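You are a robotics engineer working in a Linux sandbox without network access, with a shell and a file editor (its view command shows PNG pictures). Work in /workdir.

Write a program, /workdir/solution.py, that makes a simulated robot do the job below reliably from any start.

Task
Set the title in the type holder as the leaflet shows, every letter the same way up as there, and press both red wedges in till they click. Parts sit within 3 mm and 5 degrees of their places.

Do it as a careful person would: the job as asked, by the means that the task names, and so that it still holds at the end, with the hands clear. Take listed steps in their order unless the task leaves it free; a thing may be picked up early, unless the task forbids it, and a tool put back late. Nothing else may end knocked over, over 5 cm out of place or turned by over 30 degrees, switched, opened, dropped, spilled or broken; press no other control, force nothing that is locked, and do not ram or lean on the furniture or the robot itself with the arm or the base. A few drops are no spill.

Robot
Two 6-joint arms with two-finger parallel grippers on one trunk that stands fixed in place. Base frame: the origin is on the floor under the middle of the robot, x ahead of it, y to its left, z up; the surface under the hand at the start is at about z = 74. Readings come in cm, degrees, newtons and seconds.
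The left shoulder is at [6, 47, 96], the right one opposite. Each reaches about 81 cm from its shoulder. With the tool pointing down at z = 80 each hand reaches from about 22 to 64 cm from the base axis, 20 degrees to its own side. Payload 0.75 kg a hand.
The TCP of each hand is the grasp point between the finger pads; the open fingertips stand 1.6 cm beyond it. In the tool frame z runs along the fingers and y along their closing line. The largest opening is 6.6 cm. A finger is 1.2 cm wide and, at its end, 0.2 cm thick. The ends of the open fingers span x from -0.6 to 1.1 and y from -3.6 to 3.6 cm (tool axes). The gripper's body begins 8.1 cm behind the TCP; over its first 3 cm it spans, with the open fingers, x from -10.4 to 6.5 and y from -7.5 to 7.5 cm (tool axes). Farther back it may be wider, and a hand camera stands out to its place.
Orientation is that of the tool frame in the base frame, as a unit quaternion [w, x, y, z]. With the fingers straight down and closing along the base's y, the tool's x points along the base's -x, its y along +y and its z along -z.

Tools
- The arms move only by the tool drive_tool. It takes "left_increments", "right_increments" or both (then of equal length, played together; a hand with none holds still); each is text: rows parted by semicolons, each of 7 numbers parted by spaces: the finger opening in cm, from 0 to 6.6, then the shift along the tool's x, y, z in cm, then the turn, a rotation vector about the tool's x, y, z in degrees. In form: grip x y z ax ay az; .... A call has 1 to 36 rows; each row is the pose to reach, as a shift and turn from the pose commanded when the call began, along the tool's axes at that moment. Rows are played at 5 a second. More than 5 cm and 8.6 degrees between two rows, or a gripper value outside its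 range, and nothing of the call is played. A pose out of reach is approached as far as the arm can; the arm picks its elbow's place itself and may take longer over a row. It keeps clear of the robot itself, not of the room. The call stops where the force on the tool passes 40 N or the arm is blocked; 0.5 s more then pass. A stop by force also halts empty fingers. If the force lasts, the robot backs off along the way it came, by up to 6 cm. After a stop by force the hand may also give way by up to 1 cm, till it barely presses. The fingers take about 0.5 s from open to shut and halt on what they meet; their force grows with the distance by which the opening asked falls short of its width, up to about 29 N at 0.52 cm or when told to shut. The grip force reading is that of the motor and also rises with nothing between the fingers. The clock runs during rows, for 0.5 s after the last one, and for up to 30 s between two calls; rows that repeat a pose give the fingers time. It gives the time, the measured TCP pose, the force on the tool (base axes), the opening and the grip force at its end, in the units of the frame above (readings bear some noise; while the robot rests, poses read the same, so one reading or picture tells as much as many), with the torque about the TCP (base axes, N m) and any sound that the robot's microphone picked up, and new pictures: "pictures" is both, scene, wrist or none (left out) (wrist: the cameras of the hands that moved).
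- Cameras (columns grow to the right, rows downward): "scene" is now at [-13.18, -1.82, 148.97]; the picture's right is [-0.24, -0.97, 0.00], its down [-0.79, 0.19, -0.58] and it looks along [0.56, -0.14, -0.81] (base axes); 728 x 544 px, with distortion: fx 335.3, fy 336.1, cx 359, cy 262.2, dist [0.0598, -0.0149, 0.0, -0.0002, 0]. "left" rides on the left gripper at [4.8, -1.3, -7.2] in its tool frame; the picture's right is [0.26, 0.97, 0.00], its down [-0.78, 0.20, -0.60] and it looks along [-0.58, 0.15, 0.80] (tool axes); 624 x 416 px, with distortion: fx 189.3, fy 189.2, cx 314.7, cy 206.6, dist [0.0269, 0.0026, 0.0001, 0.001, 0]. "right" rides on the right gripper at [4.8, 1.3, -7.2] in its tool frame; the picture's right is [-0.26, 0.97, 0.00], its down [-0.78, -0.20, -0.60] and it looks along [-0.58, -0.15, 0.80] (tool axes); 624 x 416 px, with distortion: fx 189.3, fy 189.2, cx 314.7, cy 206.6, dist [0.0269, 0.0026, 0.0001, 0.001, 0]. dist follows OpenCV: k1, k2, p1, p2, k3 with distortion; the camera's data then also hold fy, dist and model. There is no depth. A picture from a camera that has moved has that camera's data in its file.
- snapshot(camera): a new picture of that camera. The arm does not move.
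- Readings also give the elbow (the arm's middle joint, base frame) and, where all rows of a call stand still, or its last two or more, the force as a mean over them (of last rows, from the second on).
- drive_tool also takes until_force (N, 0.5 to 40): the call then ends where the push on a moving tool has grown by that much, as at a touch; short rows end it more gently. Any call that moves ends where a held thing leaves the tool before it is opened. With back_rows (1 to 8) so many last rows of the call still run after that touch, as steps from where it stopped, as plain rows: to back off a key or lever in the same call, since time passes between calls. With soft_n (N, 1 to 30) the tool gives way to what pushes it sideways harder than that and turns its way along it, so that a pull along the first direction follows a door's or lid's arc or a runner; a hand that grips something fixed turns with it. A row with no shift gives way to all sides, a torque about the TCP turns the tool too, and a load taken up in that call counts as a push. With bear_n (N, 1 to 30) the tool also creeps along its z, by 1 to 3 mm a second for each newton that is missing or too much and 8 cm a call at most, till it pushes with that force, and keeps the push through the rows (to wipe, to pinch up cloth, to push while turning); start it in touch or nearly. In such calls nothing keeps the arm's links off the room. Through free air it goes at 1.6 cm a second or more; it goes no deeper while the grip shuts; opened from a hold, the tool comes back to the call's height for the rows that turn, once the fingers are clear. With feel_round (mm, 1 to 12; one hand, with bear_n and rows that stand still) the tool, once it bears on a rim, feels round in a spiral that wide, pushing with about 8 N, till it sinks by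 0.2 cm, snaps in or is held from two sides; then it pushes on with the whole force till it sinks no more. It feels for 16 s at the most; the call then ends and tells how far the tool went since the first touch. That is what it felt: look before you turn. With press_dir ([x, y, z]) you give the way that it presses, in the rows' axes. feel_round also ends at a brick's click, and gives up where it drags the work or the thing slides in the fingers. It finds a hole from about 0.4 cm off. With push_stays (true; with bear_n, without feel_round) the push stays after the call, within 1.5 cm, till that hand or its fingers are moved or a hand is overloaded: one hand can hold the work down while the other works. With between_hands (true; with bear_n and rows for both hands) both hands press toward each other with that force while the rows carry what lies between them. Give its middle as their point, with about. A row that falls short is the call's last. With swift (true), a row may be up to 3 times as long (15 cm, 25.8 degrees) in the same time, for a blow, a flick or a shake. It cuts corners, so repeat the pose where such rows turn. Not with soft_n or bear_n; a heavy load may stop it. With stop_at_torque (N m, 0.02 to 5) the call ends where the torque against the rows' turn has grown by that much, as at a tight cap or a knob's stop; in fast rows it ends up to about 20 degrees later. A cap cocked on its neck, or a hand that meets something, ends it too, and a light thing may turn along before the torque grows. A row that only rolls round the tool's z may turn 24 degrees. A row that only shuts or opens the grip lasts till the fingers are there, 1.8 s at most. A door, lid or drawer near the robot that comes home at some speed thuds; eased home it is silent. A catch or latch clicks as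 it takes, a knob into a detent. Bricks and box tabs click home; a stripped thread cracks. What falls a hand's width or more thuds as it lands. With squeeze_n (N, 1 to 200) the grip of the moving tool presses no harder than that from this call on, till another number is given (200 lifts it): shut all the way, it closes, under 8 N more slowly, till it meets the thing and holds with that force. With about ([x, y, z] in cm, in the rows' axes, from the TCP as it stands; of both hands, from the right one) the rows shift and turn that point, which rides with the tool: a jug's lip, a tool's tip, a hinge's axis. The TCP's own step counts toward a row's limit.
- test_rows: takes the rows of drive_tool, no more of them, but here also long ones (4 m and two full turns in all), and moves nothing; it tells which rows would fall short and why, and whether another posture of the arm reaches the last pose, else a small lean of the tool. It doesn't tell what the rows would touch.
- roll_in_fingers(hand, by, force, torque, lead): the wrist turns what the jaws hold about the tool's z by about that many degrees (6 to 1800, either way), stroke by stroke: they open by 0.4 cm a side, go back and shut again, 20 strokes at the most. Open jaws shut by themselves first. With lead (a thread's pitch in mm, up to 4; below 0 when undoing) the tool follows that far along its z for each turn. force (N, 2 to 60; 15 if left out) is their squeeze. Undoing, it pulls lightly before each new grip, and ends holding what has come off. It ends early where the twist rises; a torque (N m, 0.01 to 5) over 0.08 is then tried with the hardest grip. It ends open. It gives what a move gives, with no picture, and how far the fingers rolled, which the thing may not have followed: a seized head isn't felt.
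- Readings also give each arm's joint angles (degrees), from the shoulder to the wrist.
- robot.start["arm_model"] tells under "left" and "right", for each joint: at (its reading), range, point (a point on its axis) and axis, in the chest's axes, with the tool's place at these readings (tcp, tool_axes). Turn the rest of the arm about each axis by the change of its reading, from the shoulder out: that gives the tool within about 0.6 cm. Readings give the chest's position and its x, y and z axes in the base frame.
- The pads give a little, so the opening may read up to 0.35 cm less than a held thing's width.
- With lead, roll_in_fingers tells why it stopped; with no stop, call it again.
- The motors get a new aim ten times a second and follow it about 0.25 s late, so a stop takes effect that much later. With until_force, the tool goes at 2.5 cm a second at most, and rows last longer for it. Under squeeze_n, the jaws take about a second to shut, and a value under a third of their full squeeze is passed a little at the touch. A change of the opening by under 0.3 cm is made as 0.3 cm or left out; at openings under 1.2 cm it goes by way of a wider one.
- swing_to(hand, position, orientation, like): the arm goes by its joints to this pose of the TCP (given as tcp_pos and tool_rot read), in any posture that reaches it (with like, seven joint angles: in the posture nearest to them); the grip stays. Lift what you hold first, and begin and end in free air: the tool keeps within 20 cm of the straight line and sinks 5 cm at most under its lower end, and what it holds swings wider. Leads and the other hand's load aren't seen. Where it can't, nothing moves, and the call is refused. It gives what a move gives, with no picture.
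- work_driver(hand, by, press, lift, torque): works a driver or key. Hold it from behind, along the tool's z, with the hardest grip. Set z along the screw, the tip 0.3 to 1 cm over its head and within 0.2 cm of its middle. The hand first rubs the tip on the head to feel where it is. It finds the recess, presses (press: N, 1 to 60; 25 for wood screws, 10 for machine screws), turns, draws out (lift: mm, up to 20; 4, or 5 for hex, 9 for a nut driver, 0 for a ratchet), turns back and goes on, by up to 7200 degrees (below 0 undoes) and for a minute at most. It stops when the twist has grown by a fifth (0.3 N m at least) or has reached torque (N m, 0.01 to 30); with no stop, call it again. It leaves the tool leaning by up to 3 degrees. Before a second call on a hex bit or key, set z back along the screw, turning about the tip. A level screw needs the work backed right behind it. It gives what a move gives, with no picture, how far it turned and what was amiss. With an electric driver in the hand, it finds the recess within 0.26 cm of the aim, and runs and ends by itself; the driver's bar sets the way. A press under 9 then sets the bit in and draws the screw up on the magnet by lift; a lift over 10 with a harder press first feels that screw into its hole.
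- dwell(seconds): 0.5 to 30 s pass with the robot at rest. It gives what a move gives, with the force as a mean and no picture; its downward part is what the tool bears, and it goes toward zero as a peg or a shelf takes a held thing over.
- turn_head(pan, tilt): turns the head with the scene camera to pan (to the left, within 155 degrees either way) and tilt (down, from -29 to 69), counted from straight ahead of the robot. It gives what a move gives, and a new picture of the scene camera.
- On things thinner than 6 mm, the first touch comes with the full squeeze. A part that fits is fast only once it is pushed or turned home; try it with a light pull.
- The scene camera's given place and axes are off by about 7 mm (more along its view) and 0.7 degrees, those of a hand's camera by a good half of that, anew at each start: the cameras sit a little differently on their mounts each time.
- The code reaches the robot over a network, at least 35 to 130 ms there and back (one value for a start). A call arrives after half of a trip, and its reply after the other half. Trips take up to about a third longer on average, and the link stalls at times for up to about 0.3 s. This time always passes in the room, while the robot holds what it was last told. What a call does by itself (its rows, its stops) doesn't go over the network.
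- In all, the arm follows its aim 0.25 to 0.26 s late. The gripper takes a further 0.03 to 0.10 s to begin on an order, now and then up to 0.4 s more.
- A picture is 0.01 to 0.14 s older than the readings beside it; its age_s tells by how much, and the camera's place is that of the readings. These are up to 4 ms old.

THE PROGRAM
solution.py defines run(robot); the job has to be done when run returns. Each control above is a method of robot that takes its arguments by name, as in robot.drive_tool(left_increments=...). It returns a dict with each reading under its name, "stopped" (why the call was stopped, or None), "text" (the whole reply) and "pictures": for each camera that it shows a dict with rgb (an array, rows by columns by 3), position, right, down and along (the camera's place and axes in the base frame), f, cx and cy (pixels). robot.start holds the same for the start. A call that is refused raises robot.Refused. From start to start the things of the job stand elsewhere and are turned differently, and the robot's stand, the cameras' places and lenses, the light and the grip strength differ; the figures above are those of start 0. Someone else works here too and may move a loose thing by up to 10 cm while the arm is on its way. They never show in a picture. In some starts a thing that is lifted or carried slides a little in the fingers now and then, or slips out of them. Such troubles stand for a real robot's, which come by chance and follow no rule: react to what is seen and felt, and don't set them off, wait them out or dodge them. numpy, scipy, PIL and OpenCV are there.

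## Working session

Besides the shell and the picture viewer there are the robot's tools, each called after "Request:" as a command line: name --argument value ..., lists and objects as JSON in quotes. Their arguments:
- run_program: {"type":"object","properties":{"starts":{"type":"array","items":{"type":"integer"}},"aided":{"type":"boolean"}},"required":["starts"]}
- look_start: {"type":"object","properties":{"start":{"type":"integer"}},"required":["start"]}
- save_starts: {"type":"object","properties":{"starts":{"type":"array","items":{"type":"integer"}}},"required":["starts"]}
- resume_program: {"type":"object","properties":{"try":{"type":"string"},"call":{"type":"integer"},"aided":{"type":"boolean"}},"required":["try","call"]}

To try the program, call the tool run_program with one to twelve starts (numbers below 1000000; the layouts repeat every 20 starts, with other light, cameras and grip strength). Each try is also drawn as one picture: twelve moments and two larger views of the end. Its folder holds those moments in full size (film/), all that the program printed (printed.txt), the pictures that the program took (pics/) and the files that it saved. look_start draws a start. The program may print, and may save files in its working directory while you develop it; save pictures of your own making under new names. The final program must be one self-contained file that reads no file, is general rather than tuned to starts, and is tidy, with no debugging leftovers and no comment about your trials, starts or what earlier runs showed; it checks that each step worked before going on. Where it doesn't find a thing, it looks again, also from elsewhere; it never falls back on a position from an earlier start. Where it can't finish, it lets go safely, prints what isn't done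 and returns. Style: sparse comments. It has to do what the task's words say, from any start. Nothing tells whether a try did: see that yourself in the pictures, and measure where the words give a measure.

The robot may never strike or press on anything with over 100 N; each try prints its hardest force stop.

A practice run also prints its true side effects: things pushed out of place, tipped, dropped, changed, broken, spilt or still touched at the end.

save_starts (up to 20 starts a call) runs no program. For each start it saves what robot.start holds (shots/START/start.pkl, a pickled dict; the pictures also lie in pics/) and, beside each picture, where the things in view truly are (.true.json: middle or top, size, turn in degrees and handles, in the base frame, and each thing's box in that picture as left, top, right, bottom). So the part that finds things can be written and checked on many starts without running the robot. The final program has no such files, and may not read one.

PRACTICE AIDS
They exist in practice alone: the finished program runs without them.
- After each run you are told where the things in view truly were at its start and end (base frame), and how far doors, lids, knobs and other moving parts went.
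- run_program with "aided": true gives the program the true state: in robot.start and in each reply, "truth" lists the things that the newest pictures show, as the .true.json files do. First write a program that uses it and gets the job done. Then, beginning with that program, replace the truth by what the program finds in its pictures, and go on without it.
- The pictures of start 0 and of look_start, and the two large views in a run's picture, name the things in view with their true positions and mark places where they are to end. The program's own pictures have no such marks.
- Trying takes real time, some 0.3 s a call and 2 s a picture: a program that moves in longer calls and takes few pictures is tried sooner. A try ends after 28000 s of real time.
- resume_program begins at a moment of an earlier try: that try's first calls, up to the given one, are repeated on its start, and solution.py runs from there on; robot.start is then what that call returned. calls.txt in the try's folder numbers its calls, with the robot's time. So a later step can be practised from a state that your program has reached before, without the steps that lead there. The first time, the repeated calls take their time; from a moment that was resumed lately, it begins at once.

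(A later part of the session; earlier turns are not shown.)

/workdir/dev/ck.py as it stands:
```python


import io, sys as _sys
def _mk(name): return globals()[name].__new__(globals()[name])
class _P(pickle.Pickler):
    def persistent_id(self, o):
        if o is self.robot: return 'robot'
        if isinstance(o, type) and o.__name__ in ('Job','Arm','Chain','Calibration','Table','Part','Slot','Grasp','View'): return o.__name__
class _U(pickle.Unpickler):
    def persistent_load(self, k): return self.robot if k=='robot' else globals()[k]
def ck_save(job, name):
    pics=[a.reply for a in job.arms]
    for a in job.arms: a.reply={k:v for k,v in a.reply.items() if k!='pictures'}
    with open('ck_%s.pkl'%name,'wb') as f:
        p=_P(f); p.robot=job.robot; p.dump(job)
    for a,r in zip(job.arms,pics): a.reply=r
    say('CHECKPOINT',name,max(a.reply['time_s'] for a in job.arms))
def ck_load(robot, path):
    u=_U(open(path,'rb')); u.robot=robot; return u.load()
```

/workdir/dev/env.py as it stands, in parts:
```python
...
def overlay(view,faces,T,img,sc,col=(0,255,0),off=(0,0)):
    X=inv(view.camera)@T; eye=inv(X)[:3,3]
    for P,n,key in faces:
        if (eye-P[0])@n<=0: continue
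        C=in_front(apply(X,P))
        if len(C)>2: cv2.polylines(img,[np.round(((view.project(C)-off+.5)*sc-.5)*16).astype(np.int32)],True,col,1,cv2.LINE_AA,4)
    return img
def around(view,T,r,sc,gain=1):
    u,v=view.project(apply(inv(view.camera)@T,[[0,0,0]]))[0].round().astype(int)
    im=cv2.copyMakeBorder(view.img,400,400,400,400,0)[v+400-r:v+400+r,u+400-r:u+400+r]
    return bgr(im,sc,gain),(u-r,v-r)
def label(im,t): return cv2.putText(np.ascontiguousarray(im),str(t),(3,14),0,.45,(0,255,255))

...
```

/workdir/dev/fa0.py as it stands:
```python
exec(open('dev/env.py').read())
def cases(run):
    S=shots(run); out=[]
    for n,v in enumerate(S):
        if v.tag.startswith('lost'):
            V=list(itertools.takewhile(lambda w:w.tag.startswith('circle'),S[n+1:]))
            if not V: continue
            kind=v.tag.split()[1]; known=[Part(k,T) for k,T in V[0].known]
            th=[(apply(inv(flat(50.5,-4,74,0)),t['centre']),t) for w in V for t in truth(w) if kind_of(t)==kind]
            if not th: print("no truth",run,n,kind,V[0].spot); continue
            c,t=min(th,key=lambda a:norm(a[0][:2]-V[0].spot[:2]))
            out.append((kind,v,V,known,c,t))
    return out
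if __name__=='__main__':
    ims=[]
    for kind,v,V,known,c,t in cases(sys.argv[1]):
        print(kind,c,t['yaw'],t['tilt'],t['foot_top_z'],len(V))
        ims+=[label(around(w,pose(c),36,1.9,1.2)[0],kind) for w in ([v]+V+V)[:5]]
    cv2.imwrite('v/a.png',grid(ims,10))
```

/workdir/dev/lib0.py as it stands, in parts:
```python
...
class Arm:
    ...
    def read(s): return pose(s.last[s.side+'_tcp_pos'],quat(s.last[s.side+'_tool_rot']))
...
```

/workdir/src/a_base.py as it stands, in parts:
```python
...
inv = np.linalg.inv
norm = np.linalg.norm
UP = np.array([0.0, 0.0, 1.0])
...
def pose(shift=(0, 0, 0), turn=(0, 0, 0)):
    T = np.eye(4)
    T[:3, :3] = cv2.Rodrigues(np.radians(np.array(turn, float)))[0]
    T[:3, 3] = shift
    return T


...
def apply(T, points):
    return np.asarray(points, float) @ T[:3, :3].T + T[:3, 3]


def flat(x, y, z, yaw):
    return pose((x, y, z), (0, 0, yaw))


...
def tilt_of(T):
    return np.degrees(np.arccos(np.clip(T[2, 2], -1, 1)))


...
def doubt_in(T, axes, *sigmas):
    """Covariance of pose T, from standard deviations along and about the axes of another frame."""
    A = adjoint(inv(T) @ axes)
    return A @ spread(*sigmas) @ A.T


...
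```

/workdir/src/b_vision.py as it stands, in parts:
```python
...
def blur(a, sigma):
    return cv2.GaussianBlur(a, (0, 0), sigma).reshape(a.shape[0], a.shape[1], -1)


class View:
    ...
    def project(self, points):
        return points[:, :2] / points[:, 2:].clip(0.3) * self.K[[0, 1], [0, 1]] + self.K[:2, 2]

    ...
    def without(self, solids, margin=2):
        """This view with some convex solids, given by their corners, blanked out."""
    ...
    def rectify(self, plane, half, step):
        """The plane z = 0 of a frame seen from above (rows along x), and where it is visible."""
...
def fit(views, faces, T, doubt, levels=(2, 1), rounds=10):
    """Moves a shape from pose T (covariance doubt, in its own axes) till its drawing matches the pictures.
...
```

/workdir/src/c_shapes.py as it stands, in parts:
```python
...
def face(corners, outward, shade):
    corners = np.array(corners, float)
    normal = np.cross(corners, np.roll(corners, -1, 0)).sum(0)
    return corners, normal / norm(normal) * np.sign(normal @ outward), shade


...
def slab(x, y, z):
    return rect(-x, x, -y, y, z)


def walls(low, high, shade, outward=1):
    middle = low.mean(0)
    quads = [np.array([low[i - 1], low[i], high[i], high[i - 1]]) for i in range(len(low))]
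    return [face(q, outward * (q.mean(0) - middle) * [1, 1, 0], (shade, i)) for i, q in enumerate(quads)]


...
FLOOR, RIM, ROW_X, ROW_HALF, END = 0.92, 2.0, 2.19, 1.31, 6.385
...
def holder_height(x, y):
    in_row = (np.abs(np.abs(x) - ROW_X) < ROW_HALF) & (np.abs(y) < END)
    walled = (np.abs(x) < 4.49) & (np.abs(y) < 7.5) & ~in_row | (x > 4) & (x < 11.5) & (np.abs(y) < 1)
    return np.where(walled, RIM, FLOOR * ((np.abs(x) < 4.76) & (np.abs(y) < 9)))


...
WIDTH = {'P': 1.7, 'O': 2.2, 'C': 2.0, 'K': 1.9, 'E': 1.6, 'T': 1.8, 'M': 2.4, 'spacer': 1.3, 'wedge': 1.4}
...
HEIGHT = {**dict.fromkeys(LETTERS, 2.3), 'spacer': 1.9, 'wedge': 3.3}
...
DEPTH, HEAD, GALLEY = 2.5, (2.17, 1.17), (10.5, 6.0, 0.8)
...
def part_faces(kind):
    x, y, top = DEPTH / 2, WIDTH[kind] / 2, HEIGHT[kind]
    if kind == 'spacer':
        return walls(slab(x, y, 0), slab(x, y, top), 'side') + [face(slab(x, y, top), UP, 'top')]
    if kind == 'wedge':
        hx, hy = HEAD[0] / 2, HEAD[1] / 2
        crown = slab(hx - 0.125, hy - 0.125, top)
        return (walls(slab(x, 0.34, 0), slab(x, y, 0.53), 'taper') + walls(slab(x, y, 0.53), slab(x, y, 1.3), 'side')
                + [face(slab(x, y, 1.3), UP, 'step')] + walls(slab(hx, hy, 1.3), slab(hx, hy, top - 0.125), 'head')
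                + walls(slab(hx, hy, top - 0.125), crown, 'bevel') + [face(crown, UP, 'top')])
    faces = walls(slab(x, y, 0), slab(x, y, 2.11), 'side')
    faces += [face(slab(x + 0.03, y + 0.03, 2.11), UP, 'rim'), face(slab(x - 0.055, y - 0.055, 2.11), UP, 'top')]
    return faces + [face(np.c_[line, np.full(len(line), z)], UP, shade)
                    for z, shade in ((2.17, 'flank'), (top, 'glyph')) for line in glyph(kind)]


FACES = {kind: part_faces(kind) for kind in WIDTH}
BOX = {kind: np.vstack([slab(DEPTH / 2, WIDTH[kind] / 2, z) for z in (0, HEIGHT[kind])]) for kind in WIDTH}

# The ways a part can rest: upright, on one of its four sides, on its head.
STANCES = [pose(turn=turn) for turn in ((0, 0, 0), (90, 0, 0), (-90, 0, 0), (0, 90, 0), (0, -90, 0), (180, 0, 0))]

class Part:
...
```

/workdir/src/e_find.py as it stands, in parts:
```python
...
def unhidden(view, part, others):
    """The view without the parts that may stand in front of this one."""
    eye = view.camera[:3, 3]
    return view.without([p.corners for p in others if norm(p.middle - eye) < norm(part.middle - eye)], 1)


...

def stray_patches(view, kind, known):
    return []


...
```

View /workdir/v/a.png

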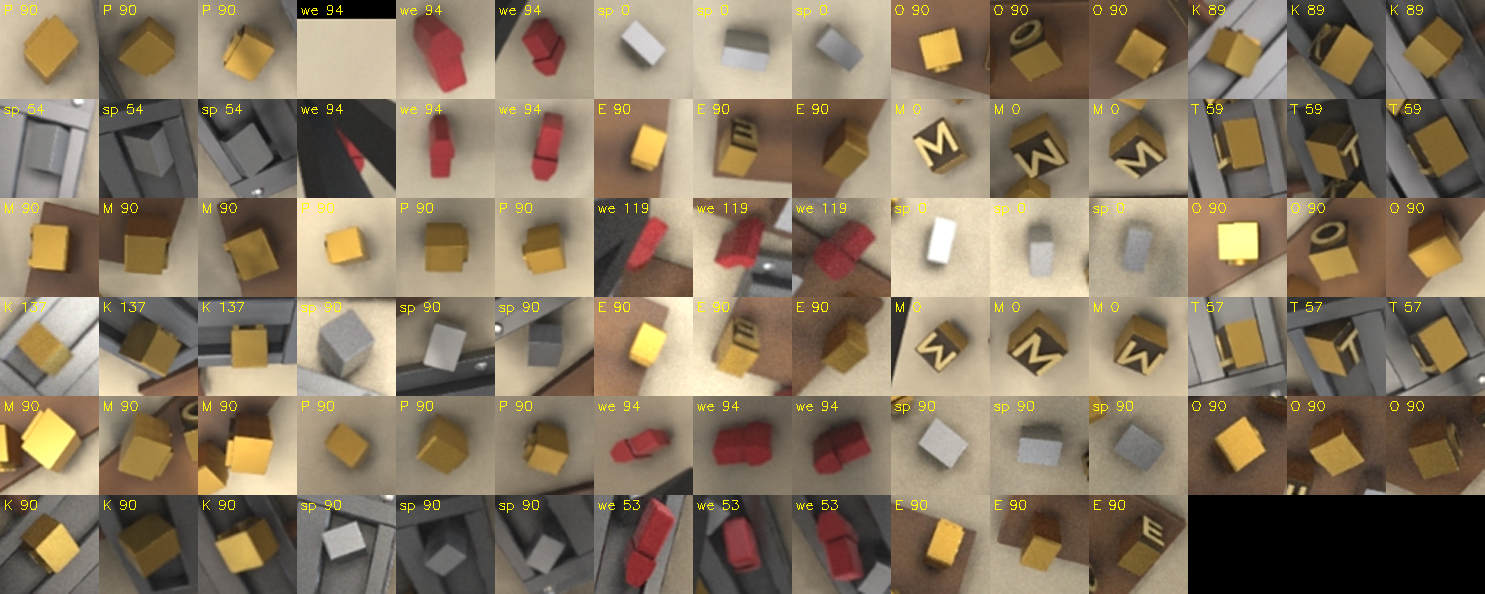

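```bash
cd /workdir && python3 - <<'E'
s=open('src/e_find.py').read()
i=s.index('def stray_patches(')
s=s[:i]+'''def colour_map(view, kind, known):
    """Where a view shows the colour of a kind of part, the known parts left out."""
    r, g, b = np.moveaxis(np.log(blur(view.img, 1) + 8), -1, 0)
    if kind == 'spacer':
        holder = view.without([np.vstack([slab(4.76, 9, 0), slab(4.49, 7.5, RIM)])], 3).free < view.free
        shade = np.percentile(g[holder], 60) if holder.any() else 0
        mask = (r - b < 0.11) & (g > 3.9) & (~holder | (g > shade + 0.15))
    else:
        mask = (r - g > 0.55) & (g - b < 0.13) if kind == 'wedge' else (g - b > 0.33) & (2 * g - b - r > 0.1)
    free = view.without([part.corners for part in known], 3).free
    return np.float32(mask & (free > 0)), free


def stray_patches(view, kind, known):
    """Points where something of the kind's colour lies that is not a known part, the likeliest first."""
    marked = copy.copy(view)
    marked.img = colour_map(view, kind, known)[0]
    plane = pose((*view.camera[:2, 3], 1.8))
    share = blur(marked.rectify(plane, (18, 18), 0.25)[0], 3)[..., 0]
    peaks = np.argwhere((share > 0.3) & (share == ndimage.maximum_filter(share, 11)))
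    return [apply(plane, (*peak * 0.25 - 18, 0)) for peak in sorted(peaks, key=lambda p: -share[p[0], p[1]])]


CUBE_TURNS = [pose(turn=turn) for turn in Rotation.create_group('O').as_rotvec(degrees=True)]


def find_fallen(views, kind, spot, known):
    """The part near a spot, however it lies, from several views; None if nothing there looks like it."""
    grid = np.mgrid[-4:4.1:0.25, -4:4.1:0.25, 0.6:4.4:0.25].reshape(3, -1).T + np.r_[spot[:2], 0]
    votes, count = 0, 1
    for view in views:
        u, v = view.project(apply(inv(view.camera), grid)).T
        mask, free = (ndimage.map_coordinates(blur(np.float32(a), 8)[..., 0], [v, u], order=0)
                      for a in colour_map(view, kind, known))
        votes, count = votes + mask, count + free
    votes = votes / count * (grid[:, 2] > holder_height(*grid[:, :2].T) + 0.4)
    middle, centred = grid[votes.argmax()], pose(-HEIGHT[kind] / 2 * UP)
    find_fallen.dbg = [middle, votes.max()]  # DBG
    if votes.max() < 0.1:
        return None
    views = [unhidden(view, Part(kind, pose(middle) @ centred), known) for view in views]
    doubt = doubt_in(centred, np.eye(4), 2, 2, 2, 60, 60, 60)

    def best(starts, faces, levels, rounds, keep):
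        fits = sorted((fit(views, faces, T, doubt, levels, rounds) for T in starts), key=lambda f: -f[2])
        find_fallen.dbg.append(np.array([f[2] for f in fits[:3]]))  # DBG
        return [f[0] for f in fits[:keep]], fits[0][2]

    plain = BLOCK[kind]
    turns = [flat(0, 0, 0, yaw) @ pose(turn=tilt) @ stance for stance in STANCES[:4:2] + STANCES[3:4]
             for tilt in ((0, 0, 0), (35, 0, 0), (0, 35, 0)) for yaw in range(0, 360 if any(tilt) else 180, 30)]
    poses = best([pose(middle) @ turn @ centred for turn in turns], plain, (3,), 4, 12)[0]
    poses = best(poses, plain, (2,), 10, 1)[0]
    poses = best([poses[0] @ inv(centred) @ turn @ centred for turn in CUBE_TURNS], FACES[kind], (2,), 5, 5)[0]
    (T,), match = best(poses, FACES[kind], (2, 1), 8, 1)
    if kind == 'spacer' and T[2, 2] < 0:
        T = T @ inv(centred) @ STANCES[5] @ centred
    return Part(kind, T, match)


'''
open('src/e_find.py','w').write(s)
s=open('src/c_shapes.py').read()
s=s.replace("\n# The ways a part can rest","BLOCK = {kind: walls(box[:4], box[4:], 'side') + [face(box[4:], UP, 'top'), face(box[:4], -UP, 'base')]\n         for kind, box in BOX.items()}\n\n# The ways a part can rest")
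s=s.replace('''    x, y, top = DEPTH / 2, WIDTH[kind] / 2, HEIGHT[kind]
    if kind == 'spacer':
        return walls''','''    x, y, top = DEPTH / 2, WIDTH[kind] / 2, HEIGHT[kind]
    base = [face(slab(x, 0.34 if kind == 'wedge' else y, 0), -UP, 'base')]
    if kind == 'spacer':
        return base + walls''').replace("return (walls(slab(x, 0.34, 0)","return (base + walls(slab(x, 0.34, 0)").replace("    faces = walls(slab(x, y, 0), slab(x, y, 2.11), 'side')","    faces = base + walls(slab(x, y, 0), slab(x, y, 2.11), 'side')")
open('src/c_shapes.py','w').write(s)
E
cat > dev/fa2.py <<'E'
exec(open('dev/fa0.py').read().split("if __name__")[0])
ims=[]; good=n=0
for run in sys.argv[2:]:
  for kind,v,V,known,c,t in cases(run):
    t0=time.time(); p=find_fallen(V,kind,V[0].spot,known); d=find_fallen.dbg; L=stray_patches(v,kind,known)
    lead=[i for i,l in enumerate(L) if norm((l-c)[:2])<2.5]
    e=p.middle-c if p else c*0+9; dt=tilt_of(p.pose)-t['tilt'] if p else 99
    if kind=='spacer' and p: dt=min(dt,180-tilt_of(p.pose)-t['tilt'],key=abs)
    dy=((np.degrees(np.arctan2(p.pose[1,1],p.pose[0,1]))-180-t['yaw'])+90)%180-90 if p else 0
    ok=norm(e)<.6 and abs(dt)<10; good+=ok; n+=1
    print(run[-2:],kind[:2],'OK ' if ok else 'BAD','t%d'%t['tilt'],'lead',lead,len(L),'vote',np.round(d[0]-c,1),'%.2f'%d[1],'e',np.round(e,1),'%.0f %.0f'%(dt,dy),d[-1],'%.0fs'%(time.time()-t0))
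    if p and not ok:
        for w in V:
            im,off=around(w,pose(c),30,2.6,1.2); ims.append(label(overlay(w,FACES[kind],p.pose,np.ascontiguousarray(im),2.6,off=off),run[-2:]+kind))
print(good,n)
if ims: cv2.imwrite(sys.argv[1],grid(ims[:40],8))
E
(OMP_NUM_THREADS=1 python3 dev/fa2.py v/a.png 013_start7 014_start4 > /tmp/a.txt 2>&1 &) ; OMP_NUM_THREADS=1 python3 dev/fa2.py v/b.png 014_start6 014_start13 > /tmp/b.txt 2>&1; sleep 40; cat /tmp/a.txt /tmp/b.txt
```

```text
t7 P OK  t90 lead [0] 1 vote [-0.1 -0.1  0.1] 0.67 e [-0.1 -0.1 -0.3] 1 1 [0.67 0.56 0.47] 2s
t7 we OK  t93 lead [0] 1 vote [-0.2 -0.4 -0.1] 0.67 e [-0.1 -0.3 -0.2] 1 -2 [0.72 0.7  0.49] 2s
t7 sp OK  t90 lead [1] 4 vote [ 0.1 -0.   0.5] 0.61 e [ 0.  -0.  -0.1] -2 65 [0.63 0.63 0.63] 2s
t7 O OK  t90 lead [0] 1 vote [-0.1 -0.   0.5] 0.67 e [ 0.1 -0.1 -0.2] -0 1 [0.59 0.58 0.41] 3s
t7 K BAD t0 lead [] 0 vote [-4.7 -4.9 -1.4] 0.00 e [9. 9. 9.] 99 0 0.0 0s
t7 sp OK  t90 lead [3] 4 vote [-0.3  0.   0.6] 0.56 e [-0.2  0.  -0.1] -1 -67 [0.69 0.69 0.68] 2s
t7 we OK  t92 lead [0] 1 vote [-0.1  0.   0. ] 0.73 e [-0.2 -0.1 -0.2] 3 5 [0.56 0.55 0.36] 3s
t7 E OK  t90 lead [0] 1 vote [-0.4 -0.   0.8] 0.59 e [-0.3  0.1 -0.2] -3 3 [0.58 0.56 0.47] 3s
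t7 M OK  t90 lead [2] 3 vote [-0.2 -0.   0.8] 0.64 e [-0.  -0.1 -0.2] -3 1 [0.67 0.54 0.47] 3s
t7 T BAD t125 lead [0] 3 vote [ 0.2  0.1 -0.1] 0.68 e [ 0.1 -0.  -0. ] -70 3 [0.72 0.71 0.69] 2s
t7 M OK  t90 lead [0] 3 vote [ 0.1 -0.3  0.5] 0.70 e [ 0.1 -0.1 -0.2] 0 1 [0.61 0.54 0.46] 3s
t4 P OK  t90 lead [0] 1 vote [ 0.  -0.1  0.3] 0.70 e [-0.  -0.1 -0. ] 0 60 [0.6  0.55 0.44] 3s
t4 we BAD t94 lead [] 0 vote [-1.9 -1.4  1.9] 0.19 e [-1.4  0.1  0.8] 55 -8 [0.36 0.33 0.29] 3s
t4 sp BAD t0 lead [] 3 vote [ 4.4 -4.2  3.4] 0.00 e [9. 9. 9.] 99 0 0.0022453745 0s
t4 O OK  t90 lead [0] 1 vote [ 0.1 -0.2  0.8] 0.69 e [ 0.1 -0.2 -0.2] -1 1 [0.62 0.61 0.42] 3s
t4 K OK  t89 lead [0] 1 vote [-0.1  0.1  0.2] 0.71 e [-0.1 -0.   0.1] -2 -3 [0.58 0.55 0.54] 3s
t4 sp OK  t54 lead [] 1 vote [-0.4  0.  -0.1] 0.46 e [-0.  0. -0.] 1 -0 [0.51 0.5  0.5 ] 2s
t4 we OK  t94 lead [] 0 vote [-0.3  0.2  0.1] 0.45 e [-0.2 -0.2 -0.3] 0 0 [0.55 0.55 0.43] 3s
t4 E OK  t90 lead [0] 1 vote [-0.4 -0.1  0.5] 0.64 e [-0.2  0.1 -0.2] -4 2 [0.5  0.47 0.39] 3s
t4 M BAD t0 lead [] 3 vote [ 2.   4.1 -0.4] 0.71 e [ 2.   4.2 -0.8] 91 6 [0.59 0.58 0.53] 2s
t4 T OK  t59 lead [2] 3 vote [ 0.6 -0.   0.6] 0.59 e [-0.   0.1  0.1] -2 1 [0.58 0.24 0.21] 3s
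t4 M OK  t90 lead [0] 2 vote [ 0.  -0.3  0.8] 0.68 e [ 0.  -0.2 -0.2] -1 1 [0.59 0.36 0.36] 3s
17 22
t6 P OK  t90 lead [0] 1 vote [-0.1 -0.1  0.1] 0.66 e [-0.  -0.1 -0.2] 0 1 [0.67 0.57 0.49] 2s
t6 we OK  t119 lead [0] 1 vote [-0.1  0.2  0.3] 0.63 e [-0.1  0.1 -0.2] 1 3 [0.61 0.6  0.43] 3s
t6 sp BAD t0 lead [] 4 vote [ 2.5 -3.8  3.4] 0.00 e [9. 9. 9.] 99 0 3.2655548e-06 0s
t6 O OK  t90 lead [0] 1 vote [0.2 0.2 0.8] 0.69 e [ 0.2  0.  -0.1] 0 0 [0.47 0.45 0.35] 3s
t6 K OK  t137 lead [0] 2 vote [-0.1  0.1  0.2] 0.68 e [-0.1 -0.1  0.1] 0 -1 [0.43 0.43 0.39] 3s
t6 sp OK  t90 lead [2] 3 vote [ 0.  -0.1  0.3] 0.58 e [ 0.  -0.  -0.1] -0 -1 [0.47 0.46 0.46] 2s
t6 E OK  t90 lead [0] 1 vote [-0.2 -0.1  0.3] 0.67 e [-0.1 -0.1 -0.1] -1 0 [0.34 0.33 0.31] 3s
t6 M BAD t0 lead [] 2 vote [-2.5  4.7  3.1] 0.09 e [9. 9. 9.] 99 0 0.086301394 0s
t6 T OK  t57 lead [2] 4 vote [ 0.5 -0.1  0.6] 0.52 e [ 0.  -0.  -0.1] -1 2 [0.73 0.52 0.24] 2s
t6 M OK  t90 lead [0] 2 vote [ 0.1 -0.1  0.6] 0.73 e [ 0.1  0.1 -0.1] -1 -13 [0.45 0.44 0.43] 2s
no truth 014_start13 79 M [-3.72 -5.78  6.18]
no truth 014_start13 86 T [ 1.9  -2.05  5.64]
no truth 014_start13 93 M [ -6.65 -18.09   6.9 ]
13 P OK  t90 lead [0] 1 vote [ 0.1 -0.2  0.3] 0.69 e [-0.  -0.1 -0.1] -1 1 [0.63 0.62 0.6 ] 2s
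13 we OK  t94 lead [] 0 vote [-0.7 -0.4  0.6] 0.23 e [-0.1 -0.2 -0.1] 1 1 [0.75 0.75 0.6 ] 2s
13 sp BAD t90 lead [] 0 vote [ 4.1 -3.1  3.8] 0.00 e [9. 9. 9.] 99 0 0.0006236718 0s
13 O OK  t90 lead [0] 1 vote [0.  0.1 1. ] 0.69 e [-0.   0.1 -0.1] 0 0 [0.83 0.82 0.63] 3s
13 K OK  t90 lead [1] 3 vote [-0.  -0.1  0.2] 0.72 e [-0.1 -0.2 -0.1] 0 1 [0.68 0.68 0.67] 3s
13 sp OK  t90 lead [2] 3 vote [0.  0.  1.4] 0.46 e [-0.  0.  0.] -0 0 [0.6 0.6 0.6] 3s
13 we OK  t53 lead [0] 1 vote [-0.1 -0.2  0.2] 0.65 e [-0.  -0.1 -0. ] -2 3 [0.65 0.65 0.39] 3s
13 E OK  t90 lead [1] 2 vote [-0.2  0.1  0.5] 0.63 e [-0.1  0.  -0.1] -0 -0 [0.53 0.52 0.3 ] 3s
15 18
```

```bash
cd /workdir && ls -la . src dev && wc -l src/*.py && cat build.sh
```

```text
.:
total 132
drwxr-xr-x 11 agent agent  4096 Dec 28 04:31 .
drwxr-xr-x 22 root  root   4096 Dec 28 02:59 ..
drwxr-xr-x  2 agent agent  4096 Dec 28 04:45 __pycache__
-rwxr-xr-x  1 agent agent   320 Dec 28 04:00 build.sh
drwxr-xr-x  2 agent agent  4096 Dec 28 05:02 dev
drwxr-xr-x  2 agent agent  4096 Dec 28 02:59 pics
drwxr-xr-x 29 agent agent  4096 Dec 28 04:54 runs
drwxr-xr-x 22 agent agent  4096 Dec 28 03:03 shots
-rw-r--r--  1 agent agent 80470 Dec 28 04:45 solution.py
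drwxr-xr-x  2 agent agent  4096 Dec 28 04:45 src
drwxr-xr-x  2 agent agent  4096 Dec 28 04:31 src_v1
drwxr-xr-x  3 agent agent  4096 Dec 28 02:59 start0
drwxr-xr-x  2 agent agent  4096 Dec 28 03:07 v

dev:
total 272
drwxr-xr-x  2 agent agent  4096 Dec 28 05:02 .
drwxr-xr-x 11 agent agent  4096 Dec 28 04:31 ..
-rw-r--r--  1 agent agent  1094 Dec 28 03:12 an1.py
-rw-r--r--  1 agent agent   357 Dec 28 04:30 bg.py
-rw-r--r--  1 agent agent   872 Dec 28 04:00 ck.py
-rw-r--r--  1 agent agent  1126 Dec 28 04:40 col.py
-rw-r--r--  1 agent agent  1598 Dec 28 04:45 det.py
-rw-r--r--  1 agent agent   397 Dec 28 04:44 em.py
-rw-r--r--  1 agent agent  2295 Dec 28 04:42 env.py
-rw-r--r--  1 agent agent   420 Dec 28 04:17 ex10.py
-rw-r--r--  1 agent agent  2399 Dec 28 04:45 ex11.py
-rw-r--r--  1 agent agent  1585 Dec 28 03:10 ex2.py
-rw-r--r--  1 agent agent   522 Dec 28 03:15 ex3.py
-rw-r--r--  1 agent agent  2561 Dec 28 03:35 ex4.py
-rw-r--r--  1 agent agent  1011 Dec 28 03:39 ex5.py
-rw-r--r--  1 agent agent   307 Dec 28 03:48 ex6.py
-rw-r--r--  1 agent agent  1776 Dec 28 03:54 ex7.py
-rw-r--r--  1 agent agent   466 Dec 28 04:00 ex8.py
-rw-r--r--  1 agent agent  2757 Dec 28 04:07 ex9.py
-rw-r--r--  1 agent agent   913 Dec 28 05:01 fa0.py
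-rw-r--r--  1 agent agent   650 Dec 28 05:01 fa1.py
-rw-r--r--  1 agent agent  1051 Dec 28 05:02 fa2.py
-rw-r--r--  1 agent agent   991 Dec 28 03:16 fi1.py
-rw-r--r--  1 agent agent  1127 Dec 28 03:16 fi2.py
-rw-r--r--  1 agent agent  4593 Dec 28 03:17 fi3.py
-rw-r--r--  1 agent agent  1325 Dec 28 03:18 fing.pkl
-rw-r--r--  1 agent agent   413 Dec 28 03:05 geo.py
-rw-r--r--  1 agent agent  1376 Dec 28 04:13 gl1.py
-rw-r--r--  1 agent agent  1269 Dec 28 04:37 hb.py
-rw-r--r--  1 agent agent   482 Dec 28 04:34 hb2.py
-rw-r--r--  1 agent agent   479 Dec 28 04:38 hb3.py
-rw-r--r--  1 agent agent  1405 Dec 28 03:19 ho1.py
-rw-r--r--  1 agent agent   684 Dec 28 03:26 ho2.py
-rw-r--r--  1 agent agent  3267 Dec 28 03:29 ho3.py
-rw-r--r--  1 agent agent   623 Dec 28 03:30 ho4.py
-rw-r--r--  1 agent agent  1174 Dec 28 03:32 ho5.py
-rw-r--r--  1 agent agent 43792 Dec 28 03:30 hold.pkl
-rw-r--r--  1 agent agent   815 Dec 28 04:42 in1.py
-rw-r--r--  1 agent agent  3642 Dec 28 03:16 lib0.py
-rw-r--r--  1 agent agent   856 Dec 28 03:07 m.py
-rw-r--r--  1 agent agent   632 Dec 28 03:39 plot.py
-rw-r--r--  1 agent agent   389 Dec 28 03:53 s.py
-rw-r--r--  1 agent agent  4916 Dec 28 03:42 sh1.py
-rw-r--r--  1 agent agent  3390 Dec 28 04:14 sh2.py
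-rw-r--r--  1 agent agent   999 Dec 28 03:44 t1.py
-rw-r--r--  1 agent agent   488 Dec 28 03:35 t2.py
-rw-r--r--  1 agent agent   897 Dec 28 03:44 t3.py
-rw-r--r--  1 agent agent  1700 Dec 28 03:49 t4.py
-rw-r--r--  1 agent agent   497 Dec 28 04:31 t5.py
-rw-r--r--  1 agent agent   511 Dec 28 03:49 t6.py
-rw-r--r--  1 agent agent  1127 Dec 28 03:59 t7.py
-rw-r--r--  1 agent agent 11477 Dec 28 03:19 vis.py
-rw-r--r--  1 agent agent  5980 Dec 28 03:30 vis2.py

src:
total 96
drwxr-xr-x  2 agent agent  4096 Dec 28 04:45 .
drwxr-xr-x 11 agent agent  4096 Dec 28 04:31 ..
-rw-r--r--  1 agent agent  5290 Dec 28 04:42 a_base.py
-rw-r--r--  1 agent agent  9737 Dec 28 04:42 b_vision.py
-rw-r--r--  1 agent agent  8033 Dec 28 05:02 c_shapes.py
-rw-r--r--  1 agent agent 15705 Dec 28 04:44 d_arm.py
-rw-r--r--  1 agent agent 10115 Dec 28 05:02 e_find.py
-rw-r--r--  1 agent agent  3176 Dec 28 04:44 f_table.py
-rw-r--r--  1 agent agent 28515 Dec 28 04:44 g_job.py
  150 src/a_base.py
  190 src/b_vision.py
  164 src/c_shapes.py
  309 src/d_arm.py
  188 src/e_find.py
   55 src/f_table.py
  578 src/g_job.py
 1634 total
#!/bin/bash
# build.sh [dev-run-file]: concatenates src into solution.py ; FINAL=1 strips debug lines
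cd /workdir
if [ -n "$1" ]; then cat src/[a-y]_*.py dev/ck.py "$1" > solution.py; else cat src/[a-z]_*.py > solution.py; fi
if [ -n "$FINAL" ]; then sed -i '/# DBG$/d' solution.py; fi
python3 -m py_compile solution.py
```

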